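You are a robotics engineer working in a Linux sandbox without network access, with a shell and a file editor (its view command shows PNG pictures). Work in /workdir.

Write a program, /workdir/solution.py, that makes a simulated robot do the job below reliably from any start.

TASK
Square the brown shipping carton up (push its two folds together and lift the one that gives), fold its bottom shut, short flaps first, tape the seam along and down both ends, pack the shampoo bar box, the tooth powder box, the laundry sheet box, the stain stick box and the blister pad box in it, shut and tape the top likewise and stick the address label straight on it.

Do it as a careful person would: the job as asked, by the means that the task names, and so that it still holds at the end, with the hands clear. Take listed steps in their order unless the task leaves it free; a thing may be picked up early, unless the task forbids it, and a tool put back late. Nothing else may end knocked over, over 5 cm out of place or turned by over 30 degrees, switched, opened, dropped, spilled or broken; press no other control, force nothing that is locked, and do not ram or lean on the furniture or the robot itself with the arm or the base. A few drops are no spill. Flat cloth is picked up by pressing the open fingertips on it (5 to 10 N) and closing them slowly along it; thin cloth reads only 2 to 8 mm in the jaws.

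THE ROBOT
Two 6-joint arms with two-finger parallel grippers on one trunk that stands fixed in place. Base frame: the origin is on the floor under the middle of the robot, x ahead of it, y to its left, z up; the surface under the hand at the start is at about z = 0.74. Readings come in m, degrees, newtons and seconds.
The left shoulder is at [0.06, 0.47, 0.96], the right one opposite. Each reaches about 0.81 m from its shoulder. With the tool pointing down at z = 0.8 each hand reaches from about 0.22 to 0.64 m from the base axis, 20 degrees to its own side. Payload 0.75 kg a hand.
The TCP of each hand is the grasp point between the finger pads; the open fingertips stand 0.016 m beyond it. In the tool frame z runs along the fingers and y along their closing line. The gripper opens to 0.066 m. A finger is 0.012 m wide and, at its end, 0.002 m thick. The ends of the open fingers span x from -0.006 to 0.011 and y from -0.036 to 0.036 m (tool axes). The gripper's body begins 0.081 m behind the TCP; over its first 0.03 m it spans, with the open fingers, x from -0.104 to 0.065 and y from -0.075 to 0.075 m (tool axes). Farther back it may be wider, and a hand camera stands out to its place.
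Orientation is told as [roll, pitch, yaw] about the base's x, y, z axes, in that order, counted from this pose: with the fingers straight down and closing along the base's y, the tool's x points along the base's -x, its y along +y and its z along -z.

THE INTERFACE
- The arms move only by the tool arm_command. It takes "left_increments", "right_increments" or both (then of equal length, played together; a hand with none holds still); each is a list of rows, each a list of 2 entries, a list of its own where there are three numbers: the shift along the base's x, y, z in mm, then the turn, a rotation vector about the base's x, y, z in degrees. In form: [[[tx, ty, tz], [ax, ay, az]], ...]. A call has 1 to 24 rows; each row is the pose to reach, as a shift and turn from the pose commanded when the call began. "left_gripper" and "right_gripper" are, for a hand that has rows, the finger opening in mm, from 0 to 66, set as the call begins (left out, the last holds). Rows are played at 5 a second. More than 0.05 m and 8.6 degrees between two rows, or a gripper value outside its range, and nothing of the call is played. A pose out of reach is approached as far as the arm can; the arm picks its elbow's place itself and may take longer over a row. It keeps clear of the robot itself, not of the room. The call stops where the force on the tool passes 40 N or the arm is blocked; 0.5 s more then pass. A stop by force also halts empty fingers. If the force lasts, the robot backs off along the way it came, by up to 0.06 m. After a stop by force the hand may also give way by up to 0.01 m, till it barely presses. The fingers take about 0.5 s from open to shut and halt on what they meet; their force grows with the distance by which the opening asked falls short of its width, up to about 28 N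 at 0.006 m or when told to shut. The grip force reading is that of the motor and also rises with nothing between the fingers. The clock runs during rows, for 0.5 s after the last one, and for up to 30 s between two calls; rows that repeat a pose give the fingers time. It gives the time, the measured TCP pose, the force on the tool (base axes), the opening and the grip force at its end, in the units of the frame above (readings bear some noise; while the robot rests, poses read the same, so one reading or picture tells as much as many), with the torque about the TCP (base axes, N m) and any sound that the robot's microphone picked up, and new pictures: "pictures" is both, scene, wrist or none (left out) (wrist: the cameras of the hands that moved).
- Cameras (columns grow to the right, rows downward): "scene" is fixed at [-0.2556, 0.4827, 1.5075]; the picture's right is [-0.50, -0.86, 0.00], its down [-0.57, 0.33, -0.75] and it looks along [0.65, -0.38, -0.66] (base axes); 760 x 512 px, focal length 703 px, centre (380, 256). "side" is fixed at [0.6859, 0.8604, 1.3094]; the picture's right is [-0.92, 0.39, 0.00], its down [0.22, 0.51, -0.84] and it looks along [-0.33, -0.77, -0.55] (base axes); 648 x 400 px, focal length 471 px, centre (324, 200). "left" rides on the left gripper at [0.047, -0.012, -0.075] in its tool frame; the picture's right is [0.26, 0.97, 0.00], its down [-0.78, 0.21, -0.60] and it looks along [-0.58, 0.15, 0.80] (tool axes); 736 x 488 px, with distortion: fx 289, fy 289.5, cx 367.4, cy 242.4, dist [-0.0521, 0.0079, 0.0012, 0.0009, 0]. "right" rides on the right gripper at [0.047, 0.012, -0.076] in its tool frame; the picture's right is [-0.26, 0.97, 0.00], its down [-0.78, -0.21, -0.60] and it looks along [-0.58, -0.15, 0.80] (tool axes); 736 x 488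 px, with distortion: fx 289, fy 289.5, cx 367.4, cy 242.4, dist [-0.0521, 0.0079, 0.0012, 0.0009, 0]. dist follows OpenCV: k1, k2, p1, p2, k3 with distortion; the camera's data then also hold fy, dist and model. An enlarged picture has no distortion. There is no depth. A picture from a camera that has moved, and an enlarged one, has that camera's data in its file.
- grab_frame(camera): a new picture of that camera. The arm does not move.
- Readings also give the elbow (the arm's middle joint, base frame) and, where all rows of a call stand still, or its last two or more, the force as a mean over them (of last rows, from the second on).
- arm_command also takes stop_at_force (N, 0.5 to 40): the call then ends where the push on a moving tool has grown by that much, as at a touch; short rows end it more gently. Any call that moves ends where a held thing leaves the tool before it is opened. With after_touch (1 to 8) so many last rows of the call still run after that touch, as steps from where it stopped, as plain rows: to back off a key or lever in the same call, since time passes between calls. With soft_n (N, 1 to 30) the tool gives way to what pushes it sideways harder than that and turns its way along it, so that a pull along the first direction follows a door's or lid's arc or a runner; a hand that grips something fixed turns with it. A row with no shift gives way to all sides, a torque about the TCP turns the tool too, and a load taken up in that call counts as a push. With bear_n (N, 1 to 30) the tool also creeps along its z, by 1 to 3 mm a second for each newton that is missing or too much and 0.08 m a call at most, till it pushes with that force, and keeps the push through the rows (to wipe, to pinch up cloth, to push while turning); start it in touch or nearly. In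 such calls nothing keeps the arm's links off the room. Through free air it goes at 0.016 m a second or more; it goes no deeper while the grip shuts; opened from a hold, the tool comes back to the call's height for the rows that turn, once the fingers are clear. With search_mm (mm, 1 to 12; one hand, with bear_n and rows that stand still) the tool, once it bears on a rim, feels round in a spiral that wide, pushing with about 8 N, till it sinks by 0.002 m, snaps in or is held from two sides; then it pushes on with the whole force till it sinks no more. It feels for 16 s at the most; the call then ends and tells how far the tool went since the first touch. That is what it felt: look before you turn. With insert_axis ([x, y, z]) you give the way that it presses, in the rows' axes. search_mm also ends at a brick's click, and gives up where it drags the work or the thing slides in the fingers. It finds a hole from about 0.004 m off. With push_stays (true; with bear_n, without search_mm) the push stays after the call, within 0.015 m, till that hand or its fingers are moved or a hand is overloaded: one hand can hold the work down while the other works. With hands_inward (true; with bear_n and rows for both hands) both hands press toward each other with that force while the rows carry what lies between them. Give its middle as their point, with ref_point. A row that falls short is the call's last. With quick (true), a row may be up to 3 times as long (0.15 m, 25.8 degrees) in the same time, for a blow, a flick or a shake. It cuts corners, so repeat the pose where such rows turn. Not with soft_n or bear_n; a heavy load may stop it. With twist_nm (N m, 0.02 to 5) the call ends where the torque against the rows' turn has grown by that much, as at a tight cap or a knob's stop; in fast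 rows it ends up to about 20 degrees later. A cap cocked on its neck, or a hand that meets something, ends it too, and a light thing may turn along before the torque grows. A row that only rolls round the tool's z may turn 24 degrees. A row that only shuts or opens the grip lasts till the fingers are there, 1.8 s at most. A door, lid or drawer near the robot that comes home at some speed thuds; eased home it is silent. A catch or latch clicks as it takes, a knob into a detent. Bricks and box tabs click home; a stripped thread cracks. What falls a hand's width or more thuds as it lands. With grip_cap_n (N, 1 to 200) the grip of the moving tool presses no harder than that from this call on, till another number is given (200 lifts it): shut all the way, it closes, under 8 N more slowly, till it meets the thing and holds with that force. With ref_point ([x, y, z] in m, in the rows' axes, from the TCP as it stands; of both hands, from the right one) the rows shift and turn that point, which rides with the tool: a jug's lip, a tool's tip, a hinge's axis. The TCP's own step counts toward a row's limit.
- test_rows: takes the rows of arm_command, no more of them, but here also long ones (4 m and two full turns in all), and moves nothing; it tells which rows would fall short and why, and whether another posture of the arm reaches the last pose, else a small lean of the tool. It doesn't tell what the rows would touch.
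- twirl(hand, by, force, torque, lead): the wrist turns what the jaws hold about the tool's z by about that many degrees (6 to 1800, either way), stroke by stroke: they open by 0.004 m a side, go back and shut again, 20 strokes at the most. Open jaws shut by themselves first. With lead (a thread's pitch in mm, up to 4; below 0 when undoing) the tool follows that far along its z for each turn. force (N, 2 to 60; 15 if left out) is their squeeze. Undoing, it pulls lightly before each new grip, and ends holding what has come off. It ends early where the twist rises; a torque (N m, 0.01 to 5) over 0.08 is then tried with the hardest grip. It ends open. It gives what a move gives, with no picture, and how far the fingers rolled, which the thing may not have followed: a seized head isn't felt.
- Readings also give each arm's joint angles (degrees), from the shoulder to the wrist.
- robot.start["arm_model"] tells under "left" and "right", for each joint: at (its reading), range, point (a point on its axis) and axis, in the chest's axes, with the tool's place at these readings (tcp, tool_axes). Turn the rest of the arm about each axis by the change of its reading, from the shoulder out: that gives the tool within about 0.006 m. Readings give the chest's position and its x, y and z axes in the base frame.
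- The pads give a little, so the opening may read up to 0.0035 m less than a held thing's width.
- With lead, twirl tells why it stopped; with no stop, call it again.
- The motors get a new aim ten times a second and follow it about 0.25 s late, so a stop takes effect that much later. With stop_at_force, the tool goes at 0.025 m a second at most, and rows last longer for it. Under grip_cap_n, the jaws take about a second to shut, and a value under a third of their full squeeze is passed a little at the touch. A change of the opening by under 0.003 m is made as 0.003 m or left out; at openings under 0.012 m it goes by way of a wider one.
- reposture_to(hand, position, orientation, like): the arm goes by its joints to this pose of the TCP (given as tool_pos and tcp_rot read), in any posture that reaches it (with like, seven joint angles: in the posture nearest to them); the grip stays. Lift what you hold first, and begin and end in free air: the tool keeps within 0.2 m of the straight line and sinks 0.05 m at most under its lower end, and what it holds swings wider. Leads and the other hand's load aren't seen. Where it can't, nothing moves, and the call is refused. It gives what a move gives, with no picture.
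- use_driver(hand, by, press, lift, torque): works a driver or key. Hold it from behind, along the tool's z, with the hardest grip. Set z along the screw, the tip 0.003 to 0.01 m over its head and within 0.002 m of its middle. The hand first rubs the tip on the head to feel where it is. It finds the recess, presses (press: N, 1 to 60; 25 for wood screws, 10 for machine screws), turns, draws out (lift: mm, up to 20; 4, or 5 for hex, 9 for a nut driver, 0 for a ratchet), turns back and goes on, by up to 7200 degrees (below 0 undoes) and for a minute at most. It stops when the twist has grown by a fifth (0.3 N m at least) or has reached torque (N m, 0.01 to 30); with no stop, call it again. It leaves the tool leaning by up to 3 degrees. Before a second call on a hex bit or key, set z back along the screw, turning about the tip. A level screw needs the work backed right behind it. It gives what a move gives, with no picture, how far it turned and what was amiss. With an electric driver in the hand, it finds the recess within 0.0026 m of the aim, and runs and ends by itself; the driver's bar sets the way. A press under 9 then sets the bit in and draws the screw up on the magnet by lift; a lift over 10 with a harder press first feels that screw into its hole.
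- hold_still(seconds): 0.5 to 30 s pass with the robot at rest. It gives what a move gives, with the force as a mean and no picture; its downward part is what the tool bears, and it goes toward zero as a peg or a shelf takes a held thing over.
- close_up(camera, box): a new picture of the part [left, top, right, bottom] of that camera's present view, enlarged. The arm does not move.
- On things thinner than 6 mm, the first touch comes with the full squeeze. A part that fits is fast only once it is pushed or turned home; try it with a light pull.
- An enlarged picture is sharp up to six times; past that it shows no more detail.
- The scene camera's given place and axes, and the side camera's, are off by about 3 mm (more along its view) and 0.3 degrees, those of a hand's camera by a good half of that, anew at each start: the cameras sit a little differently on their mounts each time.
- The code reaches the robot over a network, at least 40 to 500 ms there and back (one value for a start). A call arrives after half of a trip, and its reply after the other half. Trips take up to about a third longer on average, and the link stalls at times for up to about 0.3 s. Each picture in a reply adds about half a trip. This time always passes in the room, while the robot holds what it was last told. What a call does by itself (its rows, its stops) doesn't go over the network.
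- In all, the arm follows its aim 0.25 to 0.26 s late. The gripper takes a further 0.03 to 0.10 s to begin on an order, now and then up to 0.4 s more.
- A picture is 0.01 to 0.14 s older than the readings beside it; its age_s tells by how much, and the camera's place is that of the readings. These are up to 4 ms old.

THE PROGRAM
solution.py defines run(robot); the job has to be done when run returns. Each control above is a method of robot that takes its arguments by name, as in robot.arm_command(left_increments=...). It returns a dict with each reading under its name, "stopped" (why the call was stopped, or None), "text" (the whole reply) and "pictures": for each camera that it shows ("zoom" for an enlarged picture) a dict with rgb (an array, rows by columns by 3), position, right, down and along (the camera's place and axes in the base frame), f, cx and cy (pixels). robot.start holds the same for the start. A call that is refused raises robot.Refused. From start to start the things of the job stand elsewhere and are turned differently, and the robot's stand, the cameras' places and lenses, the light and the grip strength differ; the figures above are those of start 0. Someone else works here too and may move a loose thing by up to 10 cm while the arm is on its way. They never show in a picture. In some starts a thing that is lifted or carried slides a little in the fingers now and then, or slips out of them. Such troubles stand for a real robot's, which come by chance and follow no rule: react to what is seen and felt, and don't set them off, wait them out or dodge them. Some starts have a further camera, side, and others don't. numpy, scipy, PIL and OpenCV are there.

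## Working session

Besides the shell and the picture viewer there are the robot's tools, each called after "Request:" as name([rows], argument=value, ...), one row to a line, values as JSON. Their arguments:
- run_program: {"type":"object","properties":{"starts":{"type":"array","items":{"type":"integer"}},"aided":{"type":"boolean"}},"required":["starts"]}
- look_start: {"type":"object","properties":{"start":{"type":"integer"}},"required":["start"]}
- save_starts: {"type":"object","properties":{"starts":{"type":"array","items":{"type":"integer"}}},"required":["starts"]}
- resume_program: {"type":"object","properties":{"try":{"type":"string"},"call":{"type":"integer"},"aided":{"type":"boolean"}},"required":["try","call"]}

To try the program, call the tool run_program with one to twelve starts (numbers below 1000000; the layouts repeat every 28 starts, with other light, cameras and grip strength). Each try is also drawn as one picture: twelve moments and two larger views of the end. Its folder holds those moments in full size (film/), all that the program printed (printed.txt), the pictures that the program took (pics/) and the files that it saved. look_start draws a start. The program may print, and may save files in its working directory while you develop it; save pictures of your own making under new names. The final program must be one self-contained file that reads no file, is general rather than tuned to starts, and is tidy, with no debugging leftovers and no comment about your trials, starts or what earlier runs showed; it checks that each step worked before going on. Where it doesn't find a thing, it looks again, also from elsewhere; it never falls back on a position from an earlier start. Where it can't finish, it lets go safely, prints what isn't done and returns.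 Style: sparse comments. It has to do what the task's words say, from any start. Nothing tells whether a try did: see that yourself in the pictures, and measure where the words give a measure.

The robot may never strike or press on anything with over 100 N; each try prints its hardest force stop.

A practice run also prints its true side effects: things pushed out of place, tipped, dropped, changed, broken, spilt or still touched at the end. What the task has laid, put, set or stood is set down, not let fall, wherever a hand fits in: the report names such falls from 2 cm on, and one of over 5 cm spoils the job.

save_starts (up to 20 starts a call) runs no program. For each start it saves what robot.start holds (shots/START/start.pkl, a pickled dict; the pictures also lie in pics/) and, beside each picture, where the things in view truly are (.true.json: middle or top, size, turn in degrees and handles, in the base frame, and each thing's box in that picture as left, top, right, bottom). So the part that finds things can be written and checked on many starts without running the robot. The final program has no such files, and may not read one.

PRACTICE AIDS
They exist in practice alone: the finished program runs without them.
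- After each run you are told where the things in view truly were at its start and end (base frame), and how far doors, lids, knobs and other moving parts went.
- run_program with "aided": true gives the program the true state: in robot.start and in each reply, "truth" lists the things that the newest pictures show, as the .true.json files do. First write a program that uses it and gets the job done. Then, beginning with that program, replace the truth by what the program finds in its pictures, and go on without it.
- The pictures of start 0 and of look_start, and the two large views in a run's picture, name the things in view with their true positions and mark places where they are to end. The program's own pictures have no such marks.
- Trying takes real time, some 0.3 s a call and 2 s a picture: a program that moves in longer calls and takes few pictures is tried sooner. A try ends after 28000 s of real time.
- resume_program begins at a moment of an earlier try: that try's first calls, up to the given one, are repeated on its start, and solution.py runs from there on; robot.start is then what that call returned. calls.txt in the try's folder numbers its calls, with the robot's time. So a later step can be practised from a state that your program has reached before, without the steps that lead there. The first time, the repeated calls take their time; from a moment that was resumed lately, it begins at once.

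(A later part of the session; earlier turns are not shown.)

```bash
cd /workdir; cat src/j_square.py src/k_fold.py src/l_tape.py
```

```text
class Squaring(Handling):
    def choose_place(self):
        """The work place, where the carton can turn clear of the gun, and where the flat carton should lie for squaring."""
        x, gun = max(0.37, self.edge.p[0] + 0.102), [b.at(self.gun) for b in GUN_HULL]
        y = next((y for y in np.arange(max(x - 0.41, 0) / 2, 0.1, 0.01) if min(b.distance(vec(x, y, GUN_LEVEL)) for b in gun) > 0.168), 0.1)
        self.place = level(x, y, TABLE, -90)
        spots = [level(x, y, TABLE, -90) for y in np.arange(0, 0.16, 0.005)]
        self.berth = next((spot for spot in spots if self.lies_well(spot.moved((0.01, -0.012, 0)))), spots[-1])

    def lies_well(self, flat):
        rim = np.vstack([grid([0.2], np.linspace(-HALF, HALF, 9), [0.02]), grid([0.235], (-0.03, 0, 0.03), [0.02])])
        clear = min(b.at(self.gun).distance(flat @ rim).min() for b in GUN_HULL) > 0.008
        return clear and abs(wrap(flat.yaw + 90)) < 9 and abs(flat.p[0] - self.place.p[0]) < 0.035 and -0.03 < flat.p[1] < self.place.p[1] + 0.1

    def make_room(self):
        """Put aside the boxes that are in the carton's way or that the left hand can't take as they lie."""
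        self.choose_place()
        for _ in range(12):
            if self.zones:
                self.find_boxes()
            end = self.flat if self.lies_well(self.flat) else self.berth
            self.zones = [FLAT.at(self.flat.blend(end, s)) for s in (0, 0.25, 0.5, 0.75, 1)]
            self.zones += [Block((-0.22, 0, 0), (0.05, 0.09, 0.1)).at(end), Block((0, 0, 0), (0.33, 0.33, 0.1)).at(self.place)]
            amiss = [name for name, box in self.boxes.items()
                     if min(zone.distance(footprint(box)).min() for zone in self.zones) < 0.004 or not self.handy(name, box)]
            if not self.put_aside(amiss):
                return

    def drag(self, flat, goal):
        """Press a fingertip of each hand on the flat carton and slide it toward the goal."""
        end = flat.blend(goal, 50 / max(50, flat.gap(goal)[1]))
        pressing = lambda arm, p: tip_at(p, hand(heading(p - arm.chain.shoulder), 77), 0.0075)
        spots = grid(np.linspace(-0.175, 0.175, 11), np.linspace(-0.105, 0.105, 7), [0.008])
        ends = np.array([flat @ spots, flat.blend(end, 0.5) @ spots, end @ spots])
        ease = [np.array([min(arm.ease([pressing(arm, p) for p in way]), 20, 500 * (way[:, 0].min() - max(self.edge.p[0] + 0.01, 0.27))) for way in ends.swapaxes(0, 1)])
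                - 30 * np.abs(spots[:, 1]) for arm in self.arms.values()]
        apart = (ends[:, :, None, 1] - ends[:, None, :, 1]).min(0)
        worth = np.minimum(np.minimum.outer(*ease), 200 * (apart - 0.15)) + 10 * apart
        chosen = spots[list(np.unravel_index(worth.argmax(), worth.shape))]
        at = lambda s, up=0.0: [pressing(arm, flat.blend(end, s) @ p + up * Z) for arm, p in zip(self.arms.values(), chosen)]
        self.touch_with((0.0075, 0, 0.016))
        self.swing(*at(0, 0.08), grip=each(0))
        self.move(*at(0, 0.012), speed=0.1)
        self.settle(self.left, self.right, within=0.002)
        self.feel(self.left, self.right, first=0.012, reach=0.027)
        chosen[:, 2] = [arm.tip[2] - TABLE for arm in self.arms.values()]
        pulls = {name: 2 * unit(end @ p - flat @ p) - 5 * Z for name, p in zip(HANDS, chosen)}
        self.move(*at(0), push=pulls)
        self.both([at(s) for s in np.linspace(0, 1, 7)[1:]], speed=0.06)
        self.move(push=each(0))
        self.move(*at(1, 0.06))
        self.flat = end

    def slide_flat(self):
        for _ in range(5):
            if self.lies_well(self.see_flat()) or np.all(np.array(self.flat.gap(self.berth)) < (0.008, 3)):
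                return
            self.drag(self.flat, self.berth)
        raise Trouble("the flat carton can't be slid to the work place")

    def square(self, flat, over=137):
        """Push the folds together, lift the right one, and bend the corners well past square so that they stay open."""
        left, right, e, jaws = self.left, self.right, flat.R[:, 0], 0.022
        self.touch_with((0.0075, 0, 0.016), (0.0025, -jaws / 2, 0.016))
        stop = lambda p, dip=66: tip_at(p, hand(flat.yaw, dip, 180), 0.0075)
        hook = lambda p, dip=76: tip_at(p, hand(flat.yaw + 180, dip, 90), 0.0025, -jaws / 2)
        arc = lambda angle: SHORT * (sincos(angle)[1] * e + sincos(angle)[0] * Z)
        heel, toe = flat @ vec(-(LONG + SHORT) / 2, 0, 0.0041), flat @ vec((LONG + SHORT) / 2, 0, 0.002)
        self.swing(stop(heel - 0.012 * e + 0.09 * Z), hook(toe + 0.006 * e + 0.09 * Z), grip={"left": 60, "right": 1000 * jaws})
        self.move(stop(heel - 0.012 * e + 0.012 * Z), hook(toe + 0.006 * e + 0.018 * Z), speed=0.1)
        self.settle(left, right, within=0.002)
        seen = find_flat(self.look(flat.p, 0.3))
        if seen and norm(seen.p - flat.p) > 0.015:
            raise Trouble("the flat carton has been moved")
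        self.feel(left, right, first=0.012, reach=0.03)
        heel[2], toe[2] = left.tip[2], right.tip[2] + 0.0066
        # The left fingertip has to meet the lower of the two layers, or it holds the upper one down.
        for dip, rise, force in ((71, 0, 14), (66, -0.001, 16), (75, 0.001, 16)):
            low = heel + 0.01 * (sincos(dip)[1] - sincos(66)[1]) * Z
            self.move(stop(low - 0.012 * e + 0.0015 * Z, dip), hook(toe + 0.006 * e + rise * Z), speed=0.04)
            self.settle(right, within=0.0007)
            self.move([stop(low - 0.007 * e, dip), stop(low, dip)], hook(toe + rise * Z), speed=0.02)
            self.move(push={"left": 7 * e - 2 * Z, "right": -7 * e})
            span = (right.tip - left.tip) @ e
            self.move(right=hook(toe + arc(10) - arc(2)), speed=0.04, push={"left": force * e - 2 * Z, "right": -force * e})
            self.move(stop(heel + 0.0005 * Z), [hook(toe + arc(t) - arc(2)) for t in (21, 31)], speed=0.05, push={"left": 6.5 * e - Z, "right": -6.5 * e})
            if 0.017 < span - (right.tip - left.tip) @ e < 0.035:
                break
            self.move(right=[hook(toe + arc(15) - arc(2)), hook(toe + 0.002 * Z)], speed=0.06, push={"left": 2 * e, "right": -2 * e})
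            self.move(push=each(0))
        else:
            raise Trouble("the carton did not open")
        shift = ((left.tip - heel) @ e) * e
        heel, pivot = heel + shift + 0.0007 * Z, toe + shift - arc(2)
        slid = lambda angle: min(0.13, (arc(31) - arc(angle)) @ e) * e
        for angles, force in ((np.linspace(31, 45, 4), 4), (np.linspace(45, 84, 7), 3)):
            self.move([stop(heel + slid(t), np.interp(t, [50, 84], [66, 58])) for t in angles[1:]],
                      [hook(pivot + slid(t) + arc(t), np.interp(t, [31, 84], [76, 70])) for t in angles[1:]],
                      speed=0.07, push={"left": force * e, "right": -force * unit(pivot + arc(angles[-1]) - heel)})
        angle = np.degrees(np.arccos(np.clip((SHORT + (right.tip - left.tip) @ e - span) / SHORT, -1, 1)))
        self.move(push={"right": -2 * e})
        self.feel(right, first=0.003, reach=0.015)
        pivot = right.tip - arc(angle) - 0.006 * Z
        self.move(right=hook(pivot + arc(angle), 70), speed=0.03)
        self.move(left.goal.moved(0.003 * Z - 0.02 * e), speed=0.04, push={"left": 0})
        self.move(left.goal.moved(-0.22 * left.goal.R[:, 2]))
        bent = lambda t, slack=0.0: hook(pivot + arc(t) * (1 + slack), np.interp(t, [100, over], [70, 62]))
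        self.move(right=[bent(t) for t in np.linspace(angle, over, 13)[1:]], speed=0.06)
        self.move(right=[bent(t, (over - t) / 500) for t in np.linspace(over, 95, 7)[1:]], speed=0.06, push={"right": 0})
        self.move(right=[right.goal.moved(0.03 * (Z + e)), right.goal.moved(0.08 * Z + 0.06 * e)])
        return Carton(Pose(pivot - 0.1 * e, flat.R @ rot(X, 90)), 73)

    def open_carton(self):
        if not self.carton:
            self.slide_flat()
            self.see_carton(self.square(self.flat), skew=15)
        self.flat = None

    def stand(self):
        """Pinch the lying tube by its upper flap, hang it up and set it on its far flaps."""
        arm, tube = self.right, self.carton
        if tube.standing:
            return
        upright = Carton(self.place, tube.corner).resting()
        pinches = [Pose((along, CARD / 2, FLAP - 0.016), rot(Y, lean) @ aim(-Z, -Y)) for along, lean in ((0, 30), (0, 40), (0.015, 45), (0.03, 50))]
        pinch = next((p for p in pinches if arm.ease([upright.flap(BACK, 0) @ p]) > 3), pinches[-1])
        held = lambda carton, bend: carton.flap(BACK, -bend) @ pinch
        start, back = held(tube, 18), 0.05 * tube.pose.R[:, 2]
        arm.point = vec(0, 0, 0)
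        self.swing(right=start.moved(back + 0.11 * Z), grip={"right": 55})
        self.move(right=[start.moved(back - 0.016 * Z), start.moved(-0.016 * Z)], speed=0.12)
        self.move(right=start, grip={"right": 0}, speed=0.03, rest=3)
        self.carton = upright
        leg = upright.hinge(FRONT, -1) @ (FLAP * Z)
        tilted = lambda angle, bend: held(upright, bend).turned(upright.pose.R[:, 0], angle, leg)
        arch = [(start.blend(tilted(22, 16).moved(0.015 * Z), s), np.sin(np.pi * s)) for s in np.linspace(0.02, 1, 16)]
        paths = [[pose.moved(0.05 * bulge ** 0.5 * Z).turned(Z, -twist * bulge) for pose, bulge in arch] for twist in (0, 7, 14, 21)]
        path = max(paths, key=lambda path: min(arm.ease(path), 10))
        self.move(right=[start.moved(0.02 * Z)] + path, speed=0.12, turn=25)
        self.move(right=[tilted(22, 16), tilted(11, 8), tilted(0, 0).moved(-0.001 * Z)], speed=0.06)
        self.move(grip={"right": 40}, rest=2)
        self.move(right=arm.goal.moved(0.04 * Z - 0.05 * Y))
        self.see_carton(upright, skew=8)
def on_short_flaps(carton, angle, out=0.0, up=0.0):
    """Each hand's lower pad against a short flap."""
    return [tip_at(carton.flap(k, angle) @ vec(0, CARD + out, 0.062) + up * Z, hand(heading(-carton.hinge(k).R[:, 1]), 62, 90), y=-0.016)
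            for k in (LEFT, RIGHT)]


def across_corners(carton, roll, jaws, up=(0, 0), along=0.085):
    """Each hand's jaws round one end of a long flap, the lower finger lying on the short flap."""
    return [carton.hinge(k) @ tip_at(vec(-along, -0.05, h - 0.004), hand(0, 30, roll + flip), y=side * jaws / 2)
            for k, flip, side, h in zip((BACK, FRONT), (180, 0), (1, -1), np.zeros(2) + up)]


def on_long_flaps(carton, angle, out=0.0, up=0.0):
    return [tip_at(carton.flap(k, angle) @ vec(-0.012, CARD + out + 0.005 * sincos(angle)[1], 0.066) + up * Z, hand(carton.yaw + turn, 47, 180))
            for k, turn in ((BACK, -8), (FRONT, 168))]


def astride_seam(carton, along, up=0.0):
    return tip_at(carton.pose @ vec(along, 0, TOP + up), hand(carton.yaw, 47, 180), -0.0025)


class Folding(Squaring):
    def fold_short(self):
        tube = self.carton
        at = lambda angle, **where: on_short_flaps(tube.but(corner=np.interp(angle, [15, 60], [tube.corner, 88])), angle, **where)
        self.touch_with((0.0025, 0, 0.016))
        self.swing(*at(0, out=0.016, up=0.06), grip=each(32))
        self.move(*at(0, out=0.016), speed=0.08)
        self.both([at(angle) for angle in (0, 15, 30, 45, 60)], speed=0.04)
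        self.both([at(angle) for angle in (80, 100, 112)], speed=0.06, rest=3)
        self.both([at(90), at(60), at(60, up=0.09)], speed=0.1)
        self.see_carton(tube.but(corner=88, upper=SHORT_IN), flaps=(4, 12, 4, 12))
        if self.carton.upper[[LEFT, RIGHT]].min() < 30:
            raise Trouble("a short flap stands up")

    def break_long(self):
        """Hold the short flaps down and bend the long flaps in over their edges."""
        carton = self.carton
        at = partial(across_corners, carton)
        self.touch_with((0.0025, 0.033, 0.016), (0.0025, -0.033, 0.016))
        self.swing(*at(10, 0.066, 0.1), grip=each(66))
        self.settle(self.left, self.right, within=0.002)
        self.both([at(10, 0.066, 0.04), at(10, 0.066, 0.01)], speed=0.08)
        self.move(*at(22, 0.066, -0.004), push=each(-14 * Z), speed=0.03)
        up = vec(self.left.tip[2], self.right.tip[2]) - carton.pose.p[2] - HALF_SHORT
        for rolls in ((22, 35, 50), (60, 72), (84, 96)):
            self.both([at(roll, 0.066, up) for roll in rolls], turn=25)
        for jaws in (56, 46):
            self.both([at(96, jaws / 1000, up)], grip=each(jaws), rest=4)
        self.both([at(80, 0.066, up + 0.004)], grip=each(66), push=each(0))
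        self.both([at(70, 0.066, up + 0.008, 0.1), at(70, 0.066, up + 0.02, 0.14), at(70, 0.066, 0.06, 0.175)], speed=0.08)
        self.see_carton(carton.but(upper=LONG_IN), flaps=(15, 8, 15, 8))
        if self.carton.upper[[FRONT, BACK]].min() < 20:
            raise Trouble("a long flap is caught behind the short ones")

    def shut_long(self):
        """Push the long flaps down. The left hand stays on the seam."""
        carton = self.carton
        at = partial(on_long_flaps, carton)
        self.touch_with((0.0025, 0, 0.016))
        self.swing(*at(32, out=0.018, up=0.05), grip=each(0))
        self.move(*at(32, out=0.018), speed=0.1)
        self.both([at(angle) for angle in (32, 45, 60, 78, 93)], speed=0.05)
        self.left.point = vec(-0.0025, 0, 0.016)
        self.move([astride_seam(carton, *key) for key in ((-0.04, 0.006), (-0.08, 0.006), (-0.08, 0))], grip={"left": 50}, speed=0.05)
        self.move(push={"left": -20 * Z})
        self.move(right=self.right.goal.moved(0.08 * Z + 0.04 * carton.pose.R[:, 0]))
        if self.left.tip[2] > carton.pose.p[2] + TOP + 0.01:
            raise Trouble("the long flaps don't go down")
        self.carton = carton.but(corner=90, upper=SHUT)
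        self.swing(right=self.facing(self.right, carton.pose.p + (-0.06, -0.28, 0.21), carton.pose.p), grip={"right": 66}, rest=1)
        self.glance()

    def hold_seam(self):
        self.left.point = vec(-0.0025, 0, 0.016)
        self.swing(astride_seam(self.carton, -0.08, 0.05), grip={"left": 56})
        self.move(astride_seam(self.carton, -0.08), speed=0.06)
        self.move(push={"left": -20 * Z})

    def leave_seam(self):
        self.move(push={"left": 0})
        self.move(self.left.goal.moved(0.08 * Z))
ROLLER = vec(0.1415, -0.0505, 0)
PINCH = vec(-0.072, -0.019, -0.002)
NOSE = vec(0.153, -0.05, -0.029)
TIPS = vec(0, 0, 0.014)
SEAM, WALL = np.arange(0.01, 0.12, 0.02), (-0.014, -0.035, -0.056)


def gun_at(roller, azimuth, pitch):
    """The gun upright, its roller at that place, drawn toward the azimuth with its handle raised by the pitch."""
    way = toward(azimuth)
    side = np.cross(Z, way)
    R = rot(side, 90 - pitch) @ np.column_stack([-Z, -way, side])
    return Pose(roller - R @ ROLLER, R)


def gun_grasp(dip, pinch=PINCH):
    R = aim(toward(0, dip), Y)
    return Pose(pinch - R @ TIPS, R)


# Lifted, the gun turns about the fingertips till it hangs nearly in line with the fingers.
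HANGING = gun_grasp(6).inv()


def find_held_gun(view, tool):
    """The gun's pose in the hand, from where the hand's camera has the handle's rounded butt and the top of the roll."""
    ball = np.array([unit(d) for d in grid(*[(-1, 0, 1)] * 3)])
    handle = (Block((-0.0875, -0.0174, 0), (0.118, 0.011, 0.025)).corners()[:, None] + 0.005 * ball).reshape(-1, 3)
    roll = np.array([vec(0.0356, 0.012, z) + 0.0478 * toward(a) for a in range(30, 151, 15) for z in (-0.024, 0.024)])
    red, orange = (cv2.resize(weights[view.colours], None, fx=1 / 3, fy=1 / 3, interpolation=cv2.INTER_AREA) for weights in (
        weigh((range(DARK), -1), ([RED], 1), ([PINK], 0.5), ([DARK], -0.1)), weigh((range(DARK), -1), ([ORANGE], 1), ([BROWN], 0.5), ([RED, PINK], 0))))
    red *= 30 / (np.sum(red > 0) + 100)
    held = lambda x: gun_grasp(x[0]).inv() @ Pose(x[1:4] / 1000).turned(Z, x[4], PINCH)

    def score(x):
        mask = np.zeros(red.shape, np.uint8)
        for k, points in ((1, roll), (2, handle)):
            cv2.fillConvexPoly(mask, cv2.convexHull(((view.project(tool @ held(x) @ points) - 1) * 16 / 3).astype(np.int32)), k, shift=4)
        return red[mask == 2].sum() + orange[mask == 1].sum() / 50 - 0.5 * np.sum(((x - (14, 0, 0, 0, 0.5)) / (20, 7, 1.5, 5, 1)) ** 2)

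    x = max(grid(range(-21, 40, 3), (-8, 0, 8), [0], (-6, 0, 6), [0.5]), key=score)
    ways = np.vstack([np.diag([1, 2, 1, 1, 0.7]), (1, 0, 0, 1.4, 0), (1, 0, 0, -1.4, 0)])
    for step in np.repeat((2, 1, 0.5), 5):
        x = max([x, *(x + step * ways), *(x - step * ways)], key=score)
    return held(x) if score(x) > 8 else None


def find_bare(view, carton):
    """Which of the six stretches of the seam's right half, and of the three down the wall, are no deeper in colour than the card beside them."""
    def bare(cell):
        spots = carton.pose @ cell @ grid(np.linspace(-0.004, 0.004, 5), (-0.038, -0.01, 0, 0.01, 0.038), [0]).reshape(5, 5, 3)
        red, _, blue = np.median(view.sample(view.logs, view.project(spots)), 0).T
        depth = red - blue
        return np.median(depth[1:4]) - depth[[0, 4]].max() < 0.18

    return np.array([bare(Pose((u, 0, TOP))) for u in SEAM] + [bare(Pose((LONG / 2 + CARD, 0, TOP + h), rot(Y, 90))) for h in WALL])


class Taping(Folding):
    def gun_lift(self, gun):
        """The hand's way from the handle up. The gun tips on its nose and turns in the jaws till it lies as it is held."""
        pinch, hang = self.grip.inv() @ TIPS, np.degrees(np.arctan2(-self.grip.R[0, 0], self.grip.R[2, 0]))

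        def tipped(s, dip, drag):
            lying = gun.moved(-drag * min(2 * s, 1) * gun.R[:, 0])
            return lying.turned(gun.R[:, 1], 66 * s, lying @ NOSE) @ gun_grasp(dip + s * (hang - dip), pinch)

        paths = [[tipped(s, dip, drag) for s in np.linspace(0, 1, 9)] for drag in (0, 0.04, 0.08, 0.12) for dip in (68, 76, 84, 92, 60, 52)]
        # On a stretched arm the joints' friction reads as a great force.
        path = max(paths, key=lambda path: min(self.right.ease(path), 8) + min(self.right.ease(path[-1:]), 17) / 3)
        return path + [self.right.drawn_in(path[-1].moved(0.08 * Z - 0.03 * gun.R[:, 0]), 22)]

    def take_gun(self):
        arm, self.grip = self.right, HANGING
        self.see_gun()
        gun, (grasp, *lift, high) = self.gun, self.gun_lift(self.gun)
        arm.point = vec(0, 0, 0)
        self.swing(right=grasp.moved(0.08 * Z), grip={"right": 60})
        self.move(right=grasp.moved(0.045 * Z), rest=1)
        self.settle(arm)
        if share_of([self.picture("right")], GUN[0].at(gun), RED, PINK, ORANGE) < 0.4:
            raise Trouble("the tape gun has been moved")
        self.move(right=grasp, speed=0.05)
        self.move(grip={"right": 0}, rest=3)
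        if not 0.012 < arm.width < 0.03:
            raise Trouble("the jaws missed the gun's handle")
        if not self.gun_place or gun.gap(self.gun_place)[0] > 0.04 and not self.gun_fell:
            self.gun_place = gun
        arm.load, arm.point, arm.cargo = [(-1.8 * Z, vec(0, 0, 0))], self.grip @ ROLLER, "gun"
        self.move(right=lift, speed=0.08)
        arm.load = [(-3.4 * Z, self.grip @ vec(0.02, 0, 0))]
        self.move(right=high, speed=0.1)

    def see_grip(self):
        """Look how the gun sits in the jaws."""
        arm = self.right
        self.move(right=arm.goal, rest=1)
        if arm.width < 0.012:
            raise Trouble("the tape gun slipped out")
        self.grip = find_held_gun(self.picture("right"), arm.pose) or self.grip

    def carry_gun(self, pose):
        """Turn the gun about its middle on the way, so that it sweeps little room."""
        middle = Pose(self.grip.p)
        start, end = self.right.goal @ middle, pose @ middle
        self.move(right=[start.blend(end, s).moved(0.04 * np.sin(np.pi * s) * Z) @ middle.inv() for s in np.linspace(0, 1, 13)[1:]])

    def put_gun(self):
        arm = self.right
        self.carry_gun(self.gun_lift(self.gun_place)[-1])
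        self.see_grip()
        grasp, *lift, _ = self.gun_lift(self.gun_place)
        self.move(right=lift[-1].moved(0.015 * Z), speed=0.1)
        self.settle(arm, within=0.002)
        arm.load = [(-1.8 * Z, vec(0, 0, 0))]
        self.move(right=lift[-1].moved(-0.001 * Z), speed=0.03)
        self.move(right=[pose.moved(-0.001 * Z) for pose in lift[::-1]], speed=0.08)
        arm.load = []
        self.move(right=grasp.moved(0.001 * Z), speed=0.04)
        self.move(grip={"right": 60}, rest=2)
        self.gun, self.gun_fell, arm.cargo = self.gun_place, False, None
        self.move(right=grasp.moved(0.08 * Z))

    def unwind(self, spots, heard=None):
        """Take the roller to one spot after the other till tape is heard to come off the roll."""
        heard = self.rips if heard is None else heard
        for pose in spots:
            self.move(right=pose, speed=0.04)
            if self.rips > heard:
                break

    def roller_at(self, along, across, up, pitch=30, nod=0):
        """The hand that has the roller at this place over the seam, once the gun has given way in the jaws by `nod`."""
        return gun_at(self.carton.pose @ vec(along, across, TOP + up), self.carton.yaw, pitch) @ (self.grip @ Pose((0, 0, 0)).turned(Z, nod, PINCH)).inv()

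    def tape_seam(self, bare):
        at = lambda along, across=0.0, up=0.011: self.roller_at(along, across, up, nod=4)
        self.move(right=[at(0.02, 0, 0.08), at(-0.01, 0, 0.04)])
        self.settle(self.right, within=0.002)
        self.move(right=at(-0.01), speed=0.04, push={"right": -5 * Z})
        for u, wanted in zip(SEAM, bare):
            self.unwind([at(u), at(u + 0.003, 0, 0.007), at(u - 0.005, 0.012, 0.007), at(u, -0.012, 0.005)][:4 if wanted else 1])
        self.move(right=at(0.112, 0, 0.04), push={"right": 0}, speed=0.06)

    def tape_wall(self, rise):
        arm, way, feeder = self.right, self.carton.pose.R[:, 0], [FEEDER.at(self.label)]
        pitch = next((pitch for pitch in range(14, 24, 2) if arm.room(self.roller_at(0.14, 0, -0.068, pitch), 0.02, feeder)[0] > 0.008), 24)
        at = lambda out, across, up: self.roller_at(LONG / 2 + out, across, up + rise, pitch)
        self.move(right=[self.roller_at(0.16, 0, 0.03), at(0.04, 0, WALL[0]), at(0.026, 0, WALL[0])], speed=0.07)
        self.settle(arm, within=0.002)
        heard = self.rips
        self.move(right=at(0.016, 0, WALL[0]), push={"right": -6.5 * way}, speed=0.04)
        for h in WALL:
            self.unwind([at(0.016, 0, h), at(0.013, 0, h - 0.006), at(0.011, 0.008, h + 0.003), at(0.011, -0.008, h - 0.003)], heard)
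            heard = self.rips
        self.move(right=at(0.016, 0, WALL[-1] - 0.007), speed=0.04)
        self.move(right=arm.goal.moved(0.02 * way), push={"right": 0}, speed=0.04)
        self.move(right=self.roller_at(0.19, 0, 0.05), speed=0.08)

    def see_tape(self):
        self.see_carton(flaps=(8, 2, 8, 2))
        return find_bare(self.picture("right"), self.carton) | (self.carton.upper.min() < 75)

    def tape_half(self):
        """Lay a strip from the middle of the seam to its right end and down the wall, or mend the one that is there."""
        if self.carton.upper.min() < 75:
            self.shut_long()
        bare = np.ones(9, bool) if self.left.push.any() else self.see_tape()
        if not bare.any():
            return
        if not self.left.push.any():
            self.hold_seam()
        self.take_gun()
        self.carry_gun(self.roller_at(0.08, 0, 0.09))
        self.see_grip()
        self.right.point = self.grip @ ROLLER
        if bare[:6].any():
            self.tape_seam(bare)
        # A roller that met the wall too high has run onto the top, and one that met it too low has left a gap.
        self.tape_wall(0 if bare[:6].any() else -0.007 if bare[7:].any() else 0.007)
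        self.leave_seam()
        self.put_gun()
        if self.see_tape().any():
            raise Trouble("the tape has a gap")
```

```bash
cd /workdir; cat src/m_turn.py src/n_pack.py src/o_job.py exp/dev.py
```

```text
def round_corners(pose, corner, dip, out=0.0, up=0.0):
    """Each hand's jaws astride one of two opposite upright edges."""
    way = pose.R @ unit(np.sign(corner))
    return [tip_at(pose @ (side * corner) + side * (out - 0.011) * way + (HALF_LONG - 0.018 + up) * Z,
                   aim(toward(-50 * side, dip), -side * np.cross(Z, way))) for side in (1, -1)]


class Turning(Taping):
    def shove(self, turn=0.0):
        """Bring the carton to the work place, caught by two opposite edges, and turn it half round if `turn` is -180."""
        goal = self.place.yaw + turn
        for _ in range(6):
            start = self.carton.pose
            todo, shift = wrap(goal - start.yaw + 100) - 100, (self.place.p - start.p) * (1, 1, 0)
            if abs(todo) < 7 and norm(shift) < 0.025:
                self.carton = self.carton.but(pose=start.turned(Z, -turn), upper=np.roll(self.carton.upper, 2 * bool(turn)))
                return
            todo += np.clip(todo / 2, -5, 5)
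            corners = grid((-1, 1), (-1, 1), [0]) * (LONG / 2 + CARD, SHORT / 2 + CARD, 0)
            bearings = np.array([heading(start.R @ c) for c in corners])
            turns = np.clip(bearings + todo, 35, 150) - bearings
            k = np.argmin(np.abs(turns - todo) + 1e3 * (np.abs(bearings - 95) > 62) + 0.01 * np.abs(bearings - 90))
            pose = lambda s: start.turned(Z, s * turns[k]).moved(s * shift)
            reached = lambda dip: all(arm.ease(way) > 3 for arm, way in zip(self.arms.values(), zip(*[round_corners(pose(s), corners[k], dip, 0.012, 0.04) for s in (0, 1)])))
            dip = next(filter(reached, (77, 73, 69, 65)), 61)
            at = lambda s, **where: round_corners(pose(s), corners[k], dip, **where)
            self.touch_with((0.0025, 0, 0.016))
            self.swing(*at(0, out=0.012, up=0.05), grip=each(56))
            self.both([at(0, out=0.012), at(0)], speed=0.06)
            self.carton = self.carton.but(pose=pose(0.5))
            self.both([at(s) for s in np.linspace(0, 1, 9)[1:]], speed=0.08)
            self.both([at(1, out=0.012), at(1, out=0.012, up=0.05)], speed=0.1)
            self.see_carton(self.carton.but(pose=pose(0.95)))
        raise Trouble("the carton can't be turned")

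    def roll_over(self, end, result, spot, dip):
        """Squeeze the carton's ends between the fingertips and roll it on by a quarter turn. They grip only when nearly square to the card."""
        carton, start = self.carton, self.carton.pose

        def at(pose, out=0.0, up=0.0):
            return [(pose @ tip_at(vec(side * (LONG / 2 + CARD + out), 0.049, spot), hand(90 + 90 * side, dip, 180))).moved(up * Z) for side in (-1, 1)]

        aloft = lambda s: carton.but(pose=start.blend(end, s)).resting().pose.moved(0.022 * Z)
        squeeze = lambda pose, force: {"left": force * pose.R[:, 0], "right": -force * pose.R[:, 0]}
        self.touch_with((0.0025, 0, 0.016))
        self.swing(*at(start, 0.025, 0.03), grip=each(42))
        self.move(*at(start, 0.015))
        self.settle(self.left, self.right)
        self.move(*at(start), speed=0.03)
        self.move(push=squeeze(start, 8))
        self.carton = result
        self.both([at(aloft(0))], speed=0.04)
        self.both([at(aloft(s)) for s in np.linspace(0, 1, 10)[1:]], speed=0.08, turn=30, push=squeeze(end, 8))
        self.both([at(end)], speed=0.03)
        self.move(push=each(0))
        self.both([at(end, 0.018), at(end, 0.025, 0.03)], speed=0.08)
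        self.see_carton()

    def lay_over(self):
        if self.carton.standing:
            lying = self.carton.but(pose=self.place.moved(-0.03 * X).turned(-Y, 90)).resting()
            self.roll_over(lying.pose, lying, 0.028, 6)

    def set_upright(self):
        if not self.carton.standing:
            self.place = level(max(0.38, self.edge.p[0] + 0.07), max(0.02, self.place.p[1]), TABLE, -90)
            upright = Carton(self.place, lower=SHUT).resting()
            self.roll_over(upright.pose.turned(-Y, 180), upright, -0.058, -11)
LABEL_SPOT = level(0, -0.04, TOP, 180)


def stowed(carton, box, grip, end, roll):
    """Where the hand sets a box down in the carton: in a corner, leaning by `roll`, or across the others."""
    pose = Pose((0, 0, 0), rot(X, roll) if end else rot(Z, 22))
    body = pose @ grip @ BODY
    low, high = body.min(0), body.max(0)
    along = np.clip(end * (0.105 - box.size[0] / 2 - 0.005 * (end > 0)), -0.108 - low[0], 0.108 - high[0])
    floor = -0.045 if end else -0.01
    return carton.pose @ pose.moved((along, -(low[1] + high[1]) / 2, floor - Block(pose, box.size).corners()[:, 2].min())) @ grip


def by_label(turn, dip, back=0.0, up=0.0):
    """The hand at the label's near end, in the label's frame."""
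    return tip_at(vec(-0.039 - back, 0, up), rot(Y, dip) @ turn)


class Packing(Turning):
    def stow(self, box, grip, end, roll):
        arm = self.left

        def entry():
            inside, (way, side, _) = stowed(self.carton, box, grip, end, roll), self.carton.pose.R.T
            mouth = inside.moved((0.865 - inside.p[2]) * Z - 0.003 * np.sign(roll) * side)
            overs = [mouth.moved(0.115 * Z).turned(side, -lean).moved(-0.0012 * lean * way * (end > 0)) for lean in range(0, 25, 4)]
            return inside, mouth, next((p for p in overs if arm.chain.solve(p)[1] > 12), overs[-1])

        self.move(arm.drawn_in(arm.goal.moved((0.97 - arm.goal.p[2]) * Z)))
        self.swing(entry()[2])
        self.settle(arm, within=0.002)
        self.glance()
        inside, mouth, over = entry()
        self.move([over, mouth], speed=0.1)
        self.move(inside.moved(0.04 * Z), speed=0.06)
        self.set_down(arm, inside, min(jaws_for(box), box.size[1] + 0.013))
        self.move([inside.moved(0.04 * Z), mouth, over], speed=0.12)

    def is_packed(self, name):
        """Whether the box shows inside the carton."""
        middle = self.carton.pose.p
        self.swing(self.facing(self.left, middle + (0, 0.02, 0.23), middle), grip={"left": 66}, rest=1)
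        floor = self.carton.pose @ grid(np.arange(-0.115, 0.116, 0.003), np.arange(-0.08, 0.081, 0.003), [-0.01])
        return np.sum(self.picture("left").kinds_at(floor) == BOXES[name][0]) > 15

    def pack(self, name):
        self.zones = [Block((0, 0, 0), (0.33, 0.33, 0.1)).at(self.place)]
        for _ in range(5):
            if name in self.find_boxes():
                break
            way = self.handy(name, self.boxes[name])
            if way:
                self.pick(self.left, name, *way)
                self.stow(*way, *STOWAGE[name][2:])
                break
            if not self.put_aside([name]):
                raise Trouble(f"the {name} box can't be taken")
        if not self.is_packed(name):
            raise Trouble(f"the {name} box is not in the carton")
        del self.boxes[name]

    def take_label(self, spot):
        """Pinch the label's free end and peel it off."""
        arm, best = self.right, None
        self.see_label()
        way, blocks = self.label.R[:, 0], [b.at(self.gun) for b in GUN_HULL] + [self.carton.hull()]
        for yaw, roll, dip in grid(range(-40, 41, 10), (90, -90), (20, 28, 36, 44)):
            turn = rot(Z, yaw) @ hand(0, 0, roll)
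            grasp = self.label @ by_label(turn, dip)
            poses = [grasp, grasp.moved(-0.035 * way), grasp.moved(0.1 * Z - 0.035 * way), spot @ by_label(turn, 25, 0.07), spot @ by_label(turn, 20, 0, 0.1)]
            worth = min(arm.ease(poses), 15, *(1000 * arm.room(p, 0.03, blocks)[0] for p in poses[:2])) - 0.1 * abs(yaw) - 0.3 * dip
            if not best or worth > best[0]:
                best = worth, turn, grasp
        _, self.label_turn, grasp = best
        arm.point = vec(0.0025, 0, 0.016)
        self.swing(right=grasp.moved(0.1 * Z - 0.035 * way), grip={"right": 30})
        self.move(right=grasp.moved(-0.035 * way))
        self.settle(arm, tries=2)
        self.move(right=grasp, speed=0.04)
        self.move(grip={"right": 0}, rest=4)
        arm.cargo = "label"
        self.move(right=[grasp.moved(0.015 * Z - 0.01 * way), grasp.moved(0.05 * Z - 0.03 * way)], speed=0.035)
        self.move(right=grasp.moved(0.12 * Z - 0.03 * way), speed=0.06)

    def stick_label(self):
        """Lay the label beside the tape, far end first, and dab it down."""
        spot = self.carton.pose @ LABEL_SPOT
        if not self.right.cargo:
            self.take_label(spot)
        at = lambda back, up, dip: spot @ by_label(self.label_turn, dip, back, up)
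        dab = lambda u, up=0.0: spot @ tip_at(vec(-u, 0, up), hand(180, 47, 180), -0.0025)
        self.left.point = vec(-0.0025, 0, 0.016)
        self.swing(dab(-0.1, 0.07), at(-0.018, 0.1, 20), grip={"left": 50}, speed=0.12)
        self.settle(self.right)
        self.move(right=[at(-0.018, 0.052, 20), at(-0.012, 0.04, 21), at(-0.005, 0.025, 23), at(0, 0.008, 25)], speed=0.03)
        self.move([dab(-0.045, 0.03), dab(-0.045)], speed=0.06)
        self.move(push={"left": -5 * Z})
        self.right.empty()
        self.move(right=at(0, 0.013, 25), grip={"right": 12}, rest=2)
        self.move(right=at(0.025, 0.013, 25), speed=0.02)
        self.move(right=[at(0.07, 0.03, 25), at(0.1, 0.12, 40)], speed=0.06)
        for u, jaws in ((-0.015, 50), (0.015, 50), (0.045, 50), (0.045, 0), (0.015, 0), (-0.015, 0), (-0.045, 0)):
            self.move(self.left.goal.moved(0.015 * Z), push={"left": 0})
            self.move(dab(u, 0.015), grip={"left": jaws})
            self.move(dab(u), push={"left": -6 * Z}, speed=0.04)
        self.move(self.left.goal.moved(0.08 * Z), push={"left": 0})
        self.see_carton()
        if share_of(self.look(spot.p), LABEL.at(self.carton.pose @ LABEL_SPOT), WHITE, BARE) < 0.5:
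            raise Trouble("the label is not on the carton")
class Job(Packing):
    def __init__(self, robot):
        super().__init__(robot)
        self.gun_place, self.gun_fell, self.grip, self.label_turn = None, False, HANGING, None

    def steps(self):
        def closing(side):
            return [(f"fold the {side}'s short flaps", self.fold_short), (f"bend the {side}'s long flaps in", self.break_long),
                    (f"shut the {side}", self.shut_long), (f"tape the {side}'s first half", self.tape_half),
                    ("turn the carton", partial(self.shove, -180)), (f"tape the {side}'s second half", self.tape_half)]

        return [("learn the arms", self.learn_arms), ("find the things", self.survey), ("make room", self.make_room),
                ("square the carton up", self.open_carton), ("stand it on end", self.stand), *closing("bottom"),
                ("lay the carton over", self.lay_over), ("set it upright", self.set_upright),
                *[(f"pack the {name} box", partial(self.pack, name)) for name in STOWAGE], *closing("top"), ("stick the label on", self.stick_label)]

    def open_free_hands(self, jaws):
        free = [name for name, arm in self.arms.items() if not arm.cargo]
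        if free:
            self.move(grip=dict.fromkeys(free, jaws), rest=2, may_stop=True, grip_cap_n=200)

    def back_off(self):
        """Take the hands away from whatever they touch."""
        self.move(push=each(0), rest=2, may_stop=True)
        for arm in self.arms.values():
            if arm.cargo not in (None, "label") and arm.width < 0.012:
                self.gun_fell |= arm.cargo == "gun"
                arm.empty()
        self.open_free_hands(50)
        ways = []
        for arm in self.arms.values():
            back = arm.goal.moved((0.01 * Z - 0.03 * arm.goal.R[:, 2]) * (arm.goal.p[2] < 1.02))
            rise = max(np.clip(back.p[2] + 0.1, 0.98, 1.1) - back.p[2], 0)
            ways.append([back, arm.drawn_in(back.moved(rise * Z))])
        self.move(*ways, speed=0.08, may_stop=True)

    def unload(self):
        """Put back what the hands hold."""
        for arm in self.arms.values():
            if arm.cargo == "gun":
                self.put_gun()
            if arm.cargo in self.boxes:
                self.put_down(arm, self.boxes[arm.cargo])

    def recover(self, before):
        """Free the hands and see how things stand. The carton may still be as it was before the step."""
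        self.back_off()
        self.unload()
        if self.carton:
            try:
                self.see_carton(skew=15 if self.flat else 5, flaps=15, others=[before] if before else [])
            except Trouble:
                self.carton = None if self.flat else self.carton
                raise

    def attempt(self, step):
        """Gives None once the step has worked, else what went wrong last."""
        before = self.carton
        for k in range(5):
            try:
                if k:
                    self.recover(before)
                step()
                return None
            except (Trouble, self.robot.Refused) as trouble:
                why = str(trouble)
        with suppress(Trouble, self.robot.Refused):
            self.back_off()
            self.unload()
        return why

    def work(self):
        steps = self.steps()
        for k, (_, step) in enumerate(steps):
            why = self.attempt(step)
            if why:
                print(f"Gave up: {why}. Not done:", "; ".join(what for what, _ in steps[k:]))
                return


def run(robot):
    Job(robot).work()
import json, pickle, time, sys, base64, copy, traceback
from scipy.optimize import least_squares
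T0 = time.time()
LOG = open('log.txt', 'w')
HELP, UNTIL, STATES = True, None, {}
def log(*a):
    print(*a, file=LOG, flush=True)
np.set_printoptions(precision=4, suppress=True, linewidth=200)
def r1(v, k=1): return np.round(np.array(v) * k, 1).tolist()
def r0(v, k=1): return np.round(np.array(v) * k).astype(int).tolist()
def brief(o):
    if isinstance(o, tuple): return 'share %.2f' % o[3]
    p = getattr(o, 'pose', o)
    return '%s/%.0f' % (r0(p.p, 1000), p.yaw) + (' corner %.0f flaps %s' % (o.corner, r0(o.upper)) if isinstance(o, Carton) else '')
def caller():
    f = sys._getframe(2)
    while f.f_code.co_name in ('move', 'both', 'swing', 'settle', 'feel', 'unwind', 'carry_gun', '<lambda>', 'watch'): f = f.f_back
    return '%s:%d' % (f.f_code.co_name, f.f_lineno - f.f_code.co_firstlineno)
class Spy:
    def __init__(s, robot): s.r = robot; s.start = robot.start; s.Refused = robot.Refused; s.n = 0; s.truth = {}; s.age = {}; s.last = robot.start; s.note(robot.start)
    def note(s, r):
        for t in r.get('truth') or []:
            k = t['name'].replace('brown shipping carton', 'C').strip(); s.truth[k] = t; s.age[k] = s.n
        if 'left_tool_pos' in r: s.last = r
    def __getattr__(s, name):
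        def f(**k):
            r = getattr(s.r, name)(**k); s.n += 1; s.note(r)
            return r
        return f
class Dev(Job):
    def __init__(s, robot):
        spy = Spy(robot)
        if STATES:
            spy.start = dict(robot.start, pictures={c: spy.grab_frame(camera=c)['pictures'][c] for c in ('scene', 'side')})
        super().__init__(spy); s.truth = s.robot.truth; s.states = {}; s.err = vec(0, 0, 0); s.cases = []; s.k0 = 0
        for name in ('find_flat', 'find_carton', 'find_box', 'find_gun', 'find_label', 'calibrate', 'find_held_gun'): globals()[name] = s.checked(name, globals()[name])
        plain = share_of
        def logged(views, block, *colours):
            got = plain(views, block, *colours); who = sys._getframe(1).f_code.co_name
            if who in ('still_there', 'take_gun', 'stick_label'): log('  share', who, '%.2f' % got)
            return got
        globals()['share_of'] = logged
        if STATES: s.thaw(STATES[min(STATES, key=lambda k: norm(s.fixed['scene'].pose.p - k))])
    def freeze(s):
        arms = {h: {k: v for k, v in vars(a).items() if k not in ('chain', 'told', 'q', 'width', 'force')} for h, a in s.arms.items()}
        own = {k: v for k, v in vars(s).items() if k not in ('robot', 'arms', 'left', 'right', 'fixed', 'states', 'cases', 'truth', 'bare', 'last_view')}
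        def plain(v):
            if isinstance(v, (Pose, Block, Carton)): return (type(v).__name__, plain(vars(v)))
            if isinstance(v, np.ndarray): return ('arr', v.tolist())
            if isinstance(v, dict): return {k: plain(x) for k, x in v.items()}
            if isinstance(v, (list, tuple)): return [plain(x) for x in v]
            return v.item() if isinstance(v, np.generic) else v
        bare = base64.b64encode(np.packbits(s.bare)).decode() if hasattr(s, 'bare') else None
        return plain(dict(arms=arms, own=own, n=s.robot.n, truth=s.truth, bare=bare, cam=s.fixed['scene'].pose.p))
    def thaw(s, state):
        def back(v):
            if isinstance(v, tuple):
                if v[0] == 'arr': return np.array(v[1])
                o = object.__new__(globals()[v[0]]); vars(o).update(back(v[1])); return o
            if isinstance(v, dict): return {k: back(x) for k, x in v.items()}
            return [back(x) for x in v] if isinstance(v, list) else v
        state = back(state)
        for h, a in s.arms.items(): vars(a).update(state['arms'][h])
        vars(s).update(state['own']); s.robot.n += state['n']
        if state['bare']: s.bare = np.unpackbits(np.frombuffer(base64.b64decode(state['bare']), np.uint8))[:len(Plan.XS) * len(Plan.YS)].reshape(len(Plan.XS), -1) > 0
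        for k, v in state['truth'].items(): s.truth.setdefault(k, v); s.robot.age.setdefault(k, 0)
    def steps(s):
        all = super().steps()
        def wrapped(k, what, step):
            def f():
                s.k0 = k; s.states[s.robot.n] = s.freeze()
                log('==== [%d] %d %s t=%.0f rt=%.0f' % (s.robot.n, k, what, s.robot.last['t'], time.time() - T0)); s.done()
                try: step()
                except (Trouble, s.robot.Refused) as e:
                    log('!!!! [%d] %s: %s' % (s.robot.n, what, str(e)[:200])); raise
            return f
        return [(what, wrapped(k, what, step)) for k, (what, step) in enumerate(all)][s.k0:UNTIL]
    def show(s, tag='', hands=HANDS):
        r = s.robot.last
        out = '[%d] %s %s' % (s.robot.n, tag, r.get('stopped') or '')
        for h in hands:
            a = s.arms[h]; p = a.pose
            out += ' | %s %s d=%s r=%s F=%s w=%.1f q=%s' % (h[0], r0(p.p, 1000), r1(-a.lag, 1000), r1(rotvec(p.R @ a.goal.R.T)), r0(r[h + '_ft_force']), a.width * 1000, r0(a.q))
        out += ' # ' + s.state()
        if s.right.cargo == 'gun': out += s.t_roller()
        extra = [l for l in r['text'].split('\n') if l and not l.startswith(('left_', 'right_', 'chest', 't:', 'stop', 'truth')) and 'joints allow' not in l]
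        if extra: out += ' || ' + ' | '.join(extra)[:200]
        log(out.replace(', ', ' '))
    def move(s, left=None, right=None, **k):
        try: return super().move(left, right, **k)
        finally: s.show(caller(), [h for h, p in zip(HANDS, (left, right)) if p is not None or h in (k.get('grip') or {}) or h in (k.get('push') or {})])
    def is_packed(s, name):
        got = super().is_packed(name); v = s.last_view; t = s.truth.get(name + ' box'); C = s.carton.pose
        floor = C @ grid(np.arange(-0.115, 0.116, 0.003), np.arange(-0.08, 0.081, 0.003), [-0.01])
        p = t and C.inv() @ (np.array(t['centre']) + s.err); want = bool(t and abs(p[0]) < 0.12 and abs(p[1]) < 0.085)
        log('  packed', name, got, np.bincount(v.kinds_at(floor), minlength=12).tolist(), t and (r0(p, 1000), t['yaw'], t.get('tilt')), 'BAD' * bool(got != want))
        return want if HELP and t else got
    def tape_wall(s, rise):
        before = s.rips; super().tape_wall(rise); log('  wall rips', s.rips - before)
    def see_tape(s):
        got = super().see_tape(); log('NOTE' if got.any() and sys._getframe(1).f_lineno - sys._getframe(1).f_code.co_firstlineno > 10 else ' ', 'tape', ''.join('#.'[int(b)] for b in got))
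        return got
    def pull_in(s, arm, name, far):
        log('NOTE pull', name, arm.name, r0(s.boxes[name].pose.p, 1000), r0(far, 1000)); super().pull_in(arm, name, far)
    def recover(s, before):
        log('==== [%d] %d recover t=%.0f rt=%.0f' % (s.robot.n, s.k0, s.robot.last['t'], time.time() - T0)); s.look(hands=())
        try: super().recover(before)
        except (Trouble, s.robot.Refused) as e:
            log('!!!! [%d] recover: %s' % (s.robot.n, str(e)[:200])); raise
    def picture(s, *a, **k):
        v = super().picture(*a, **k); v.n = s.robot.n; s.last_view = v
        return v
    def state(s):
        T = s.truth; end = 'top' if s.k0 > 12 else 'bottom'
        out = 'f=' + '/'.join('%.0f' % T['C %s %s flap' % (k, end)]['now'] if 'C %s %s flap' % (k, end) in T else '?' for k in ('front', 'right', 'back', 'left'))
        if 'C left wall' in T: out += ' c=%.0f' % T['C left wall']['now']
        if 'C' in T: t = T['C']; out += ' C=%s/%d/%d' % (r0(t['centre'], 1000), t['yaw'], t.get('tilt', 0))
        return out
    def true_flat(s):
        th = s.truth
        if 'C' in th and s.robot.age['C'] >= s.robot.n - 6 or 'C left wall' not in th: t = th['C']; F = level(*t['centre'][:2], 0.74, t['yaw'])
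        else: t = th['C left wall']; R = rot(Z, heading(t['axis']) + 90); F = Pose(vec(*t['centre'][:2], 0.74) + 0.035 * R[:, 0], R)
        return F @ Pose((0.085, 0, 0))
    def true_carton(s, guess):
        T = {k: t for k, t in s.truth.items() if s.robot.age[k] > s.robot.n - 4}; names = ['front', 'right', 'back', 'left']
        th = next((t['now'] if 'back' not in k else 180 - t['now'] for k, t in T.items() if k.endswith('wall')), s.truth['C left wall']['now'])
        best = None
        for S in (np.eye(3), rot(Z, 180), rot(X, 180), rot(Y, 180)):
            def make(x): return Carton(Pose(guess.pose.p + x[:3], from_rotvec(x[3:]) @ guess.pose.R @ S), th)
            def res(x):
                c, out = make(x), []
                for k, n in enumerate(names):
                    t = T.get('C' if k == 0 else 'C %s wall' % n)
                    if t: out += list(c.hinge(k) @ vec(0, CARD / 2, -(HALF_SHORT if k % 2 else HALF_LONG)) - t['centre'])
                    for end, w in ((1, 'bottom'), (-1, 'top')):
                        t = T.get('C %s %s flap' % (n, w))
                        if t: out += list(c.hinge(k, end) @ Pose((0, CARD / 2, 0), rot(X, t['now'])) @ vec(0, 0, FLAP / 2) - t['centre'])
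                return np.r_[out, x[3:] * 1e-4]
            f = least_squares(res, np.zeros(6), x_scale=[.001] * 3 + [1] * 3, max_nfev=8)
            if best is None or f.cost < best[0].cost: best = f, make(f.x), S
        f, c, S = best
        ang = {e: [s.truth.get('C %s %s flap' % (n, w), {'now': 0})['now'] for n in names] for e, w in ((1, 'bottom'), (-1, 'top'))}
        order = [(0, -1, 0), (1, 0, 0), (0, 1, 0), (-1, 0, 0)]
        perm = [order.index(tuple(np.rint(S @ o).astype(int))) for o in order]; e = int(round(S[2, 2]))
        return Carton(Pose(c.pose.p, c.pose.R @ S), th if e > 0 else 180 - th, np.array(ang[e])[perm], np.array(ang[-e])[perm])
    def checked(s, name, f):
        def g(views, *a, **k):
            t0 = time.process_time(); got = f(views, *a, **k); dt = time.process_time() - t0
            want, what, T = None, name, s.truth
            if not T: log('  see', name, 'NONE' if not got else brief(got)); s.keep(name, views if isinstance(views, list) else [views], a[:2], k, None) if name != 'calibrate' else None; return got
            if name == 'calibrate':
                F = s.true_flat(); s.err = (got[0].p - F.p)
                log('  cal', r1(s.err, 1000), r1(got[0].yaw - F.yaw), 'share %.2f' % got[3], [r1(o) for o in got[1].values()]); s.keep(name, views, (None, a[1]), k, F)
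                return got
            if name == 'find_held_gun':
                want = s.true_held(); s.keep(name, [views], a, k, want)
                tell = lambda H: '%s/%.0f/%.0f' % (r0(H.p, 1000), np.degrees(np.arctan2(-H.R[0, 0], H.R[2, 0])), np.degrees(np.arcsin(H.R[1, 0])))
                e = got and want and a[0].R @ (got @ ROLLER - want @ ROLLER)
                log('  see held', got and tell(got), 'true', want and tell(want), 'roller err', got and want and r0(e, 1000), '%.1fs' % dt)
                return want if HELP and want and (not got or norm(e) > 0.015) else got
            if name == 'find_flat': want = s.true_flat()
            if name == 'find_carton': want = s.true_carton(a[0])
            if name == 'find_gun' and 'red tape gun' in T: t = T['red tape gun']; want = level(*t['centre'], t['yaw'])
            if name == 'find_label' and 'address label' in T: t = T['address label']; want = level(*t['centre'], t['yaw'] + 90)
            if name == 'find_box':
                what = k.get('name') or a[0]; t = T.get(what + ' box'); near = a[1] if len(a) > 1 else None
                if t: want = Block(level(*t['centre'], t['yaw'] + (180 if near and abs(wrap(t['yaw'] - near.pose.yaw)) > 90 else 0)), BOXES[what][1])
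            s.keep(name, views, a[:2], k, want)
            if want is None: log('  see', what, 'no truth', bool(got)); return got
            want = copy.copy(want); P = lambda o: getattr(o, 'pose', o)
            if isinstance(want, Pose): want = want.moved(s.err)
            else: want.pose = want.pose.moved(s.err)
            out = '  see %s %s/%.0f ' % (what, r0(P(want).p, 1000), P(want).yaw); bad = not got
            if got:
                d, turn = P(got).p - P(want).p, wrap(P(got).yaw - P(want).yaw, 180 if name == 'find_box' else 360)
                out += 'err %s/%.1f' % (r1(d, 1000), turn); bad = norm(d) > 0.015 or abs(turn) > 8
                if name == 'find_carton': out += ' corner %.0f(%.0f) flaps %s(%s)' % (got.corner, want.corner, r0(got.upper), r0(want.upper))
            log(out, 'BAD' if got and bad else 'NONE' if bad else '', '%.1fs' % dt)
            return want if bad and HELP and (name != 'find_carton' or norm(rotvec(want.pose.R.T @ a[0].pose.R) * (abs(a[0].pose.R[2]) < 0.5)) < 15) else got
        return g
    def keep(s, name, views, a, k, want):
        def plain(v):
            if isinstance(v, (Pose, Block, Carton)): return (type(v).__name__, {k: plain(x) for k, x in vars(v).items()})
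            if isinstance(v, dict): return {k: plain(x) for k, x in v.items()}
            return [plain(x) for x in v] if isinstance(v, (list, tuple)) else v
        meta = [{k: plain(x) for k, x in vars(v).items() if k in ('n', 'name', 'pose', 'slack', 'table', 'hidden', 'q', 'mount')} for v in views]
        s.cases.append(dict(f=name, step=s.k0, views=meta, a=plain(a), k=plain(k), want=plain(want), err=s.err, truth=dict(s.truth)))
    def done(s):
        pickle.dump(s.states, open('states.pkl', 'wb')); pickle.dump(s.cases, open('cases.pkl', 'wb'))
    def t_roller(s):
        g = s.truth.get('red tape gun')
        if not g or s.robot.age['red tape gun'] < s.robot.n or not s.carton: return ''
        H = s.true_held(); L = s.carton.pose.inv() @ s.right.pose @ H
        return ' held=%s/%.0f/%.0f roller=%s' % (r0(H.p, 1000), np.degrees(np.arctan2(-H.R[0, 0], H.R[2, 0])), np.degrees(np.arcsin(H.R[1, 0])), r0(L @ ROLLER - TOP * Z, 1000))
    def true_held(s):
        g = s.truth.get('red tape gun')
        if not g or s.robot.age['red tape gun'] < s.robot.n - 4: return None
        P = s.right.pose; c = P.inv() @ (np.array(g['centre']) + s.err); a = P.R.T @ unit(np.array(g['centre']) - g['handles'][0])
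        dip, side = np.degrees(np.arctan2(-a[0], a[2])), np.degrees(np.arcsin(a[1])) - 9.9
        return Pose(c, aim(toward(0, dip), Y).T @ rot(Z, side))
def run(robot):
    d = Dev(robot)
    try: d.work()
    except Exception: log(traceback.format_exc()); print('CRASH')
    finally: d.states[d.robot.n] = d.freeze(); d.done(); log('end', d.robot.n, d.robot.last['t'], time.time() - T0)
```

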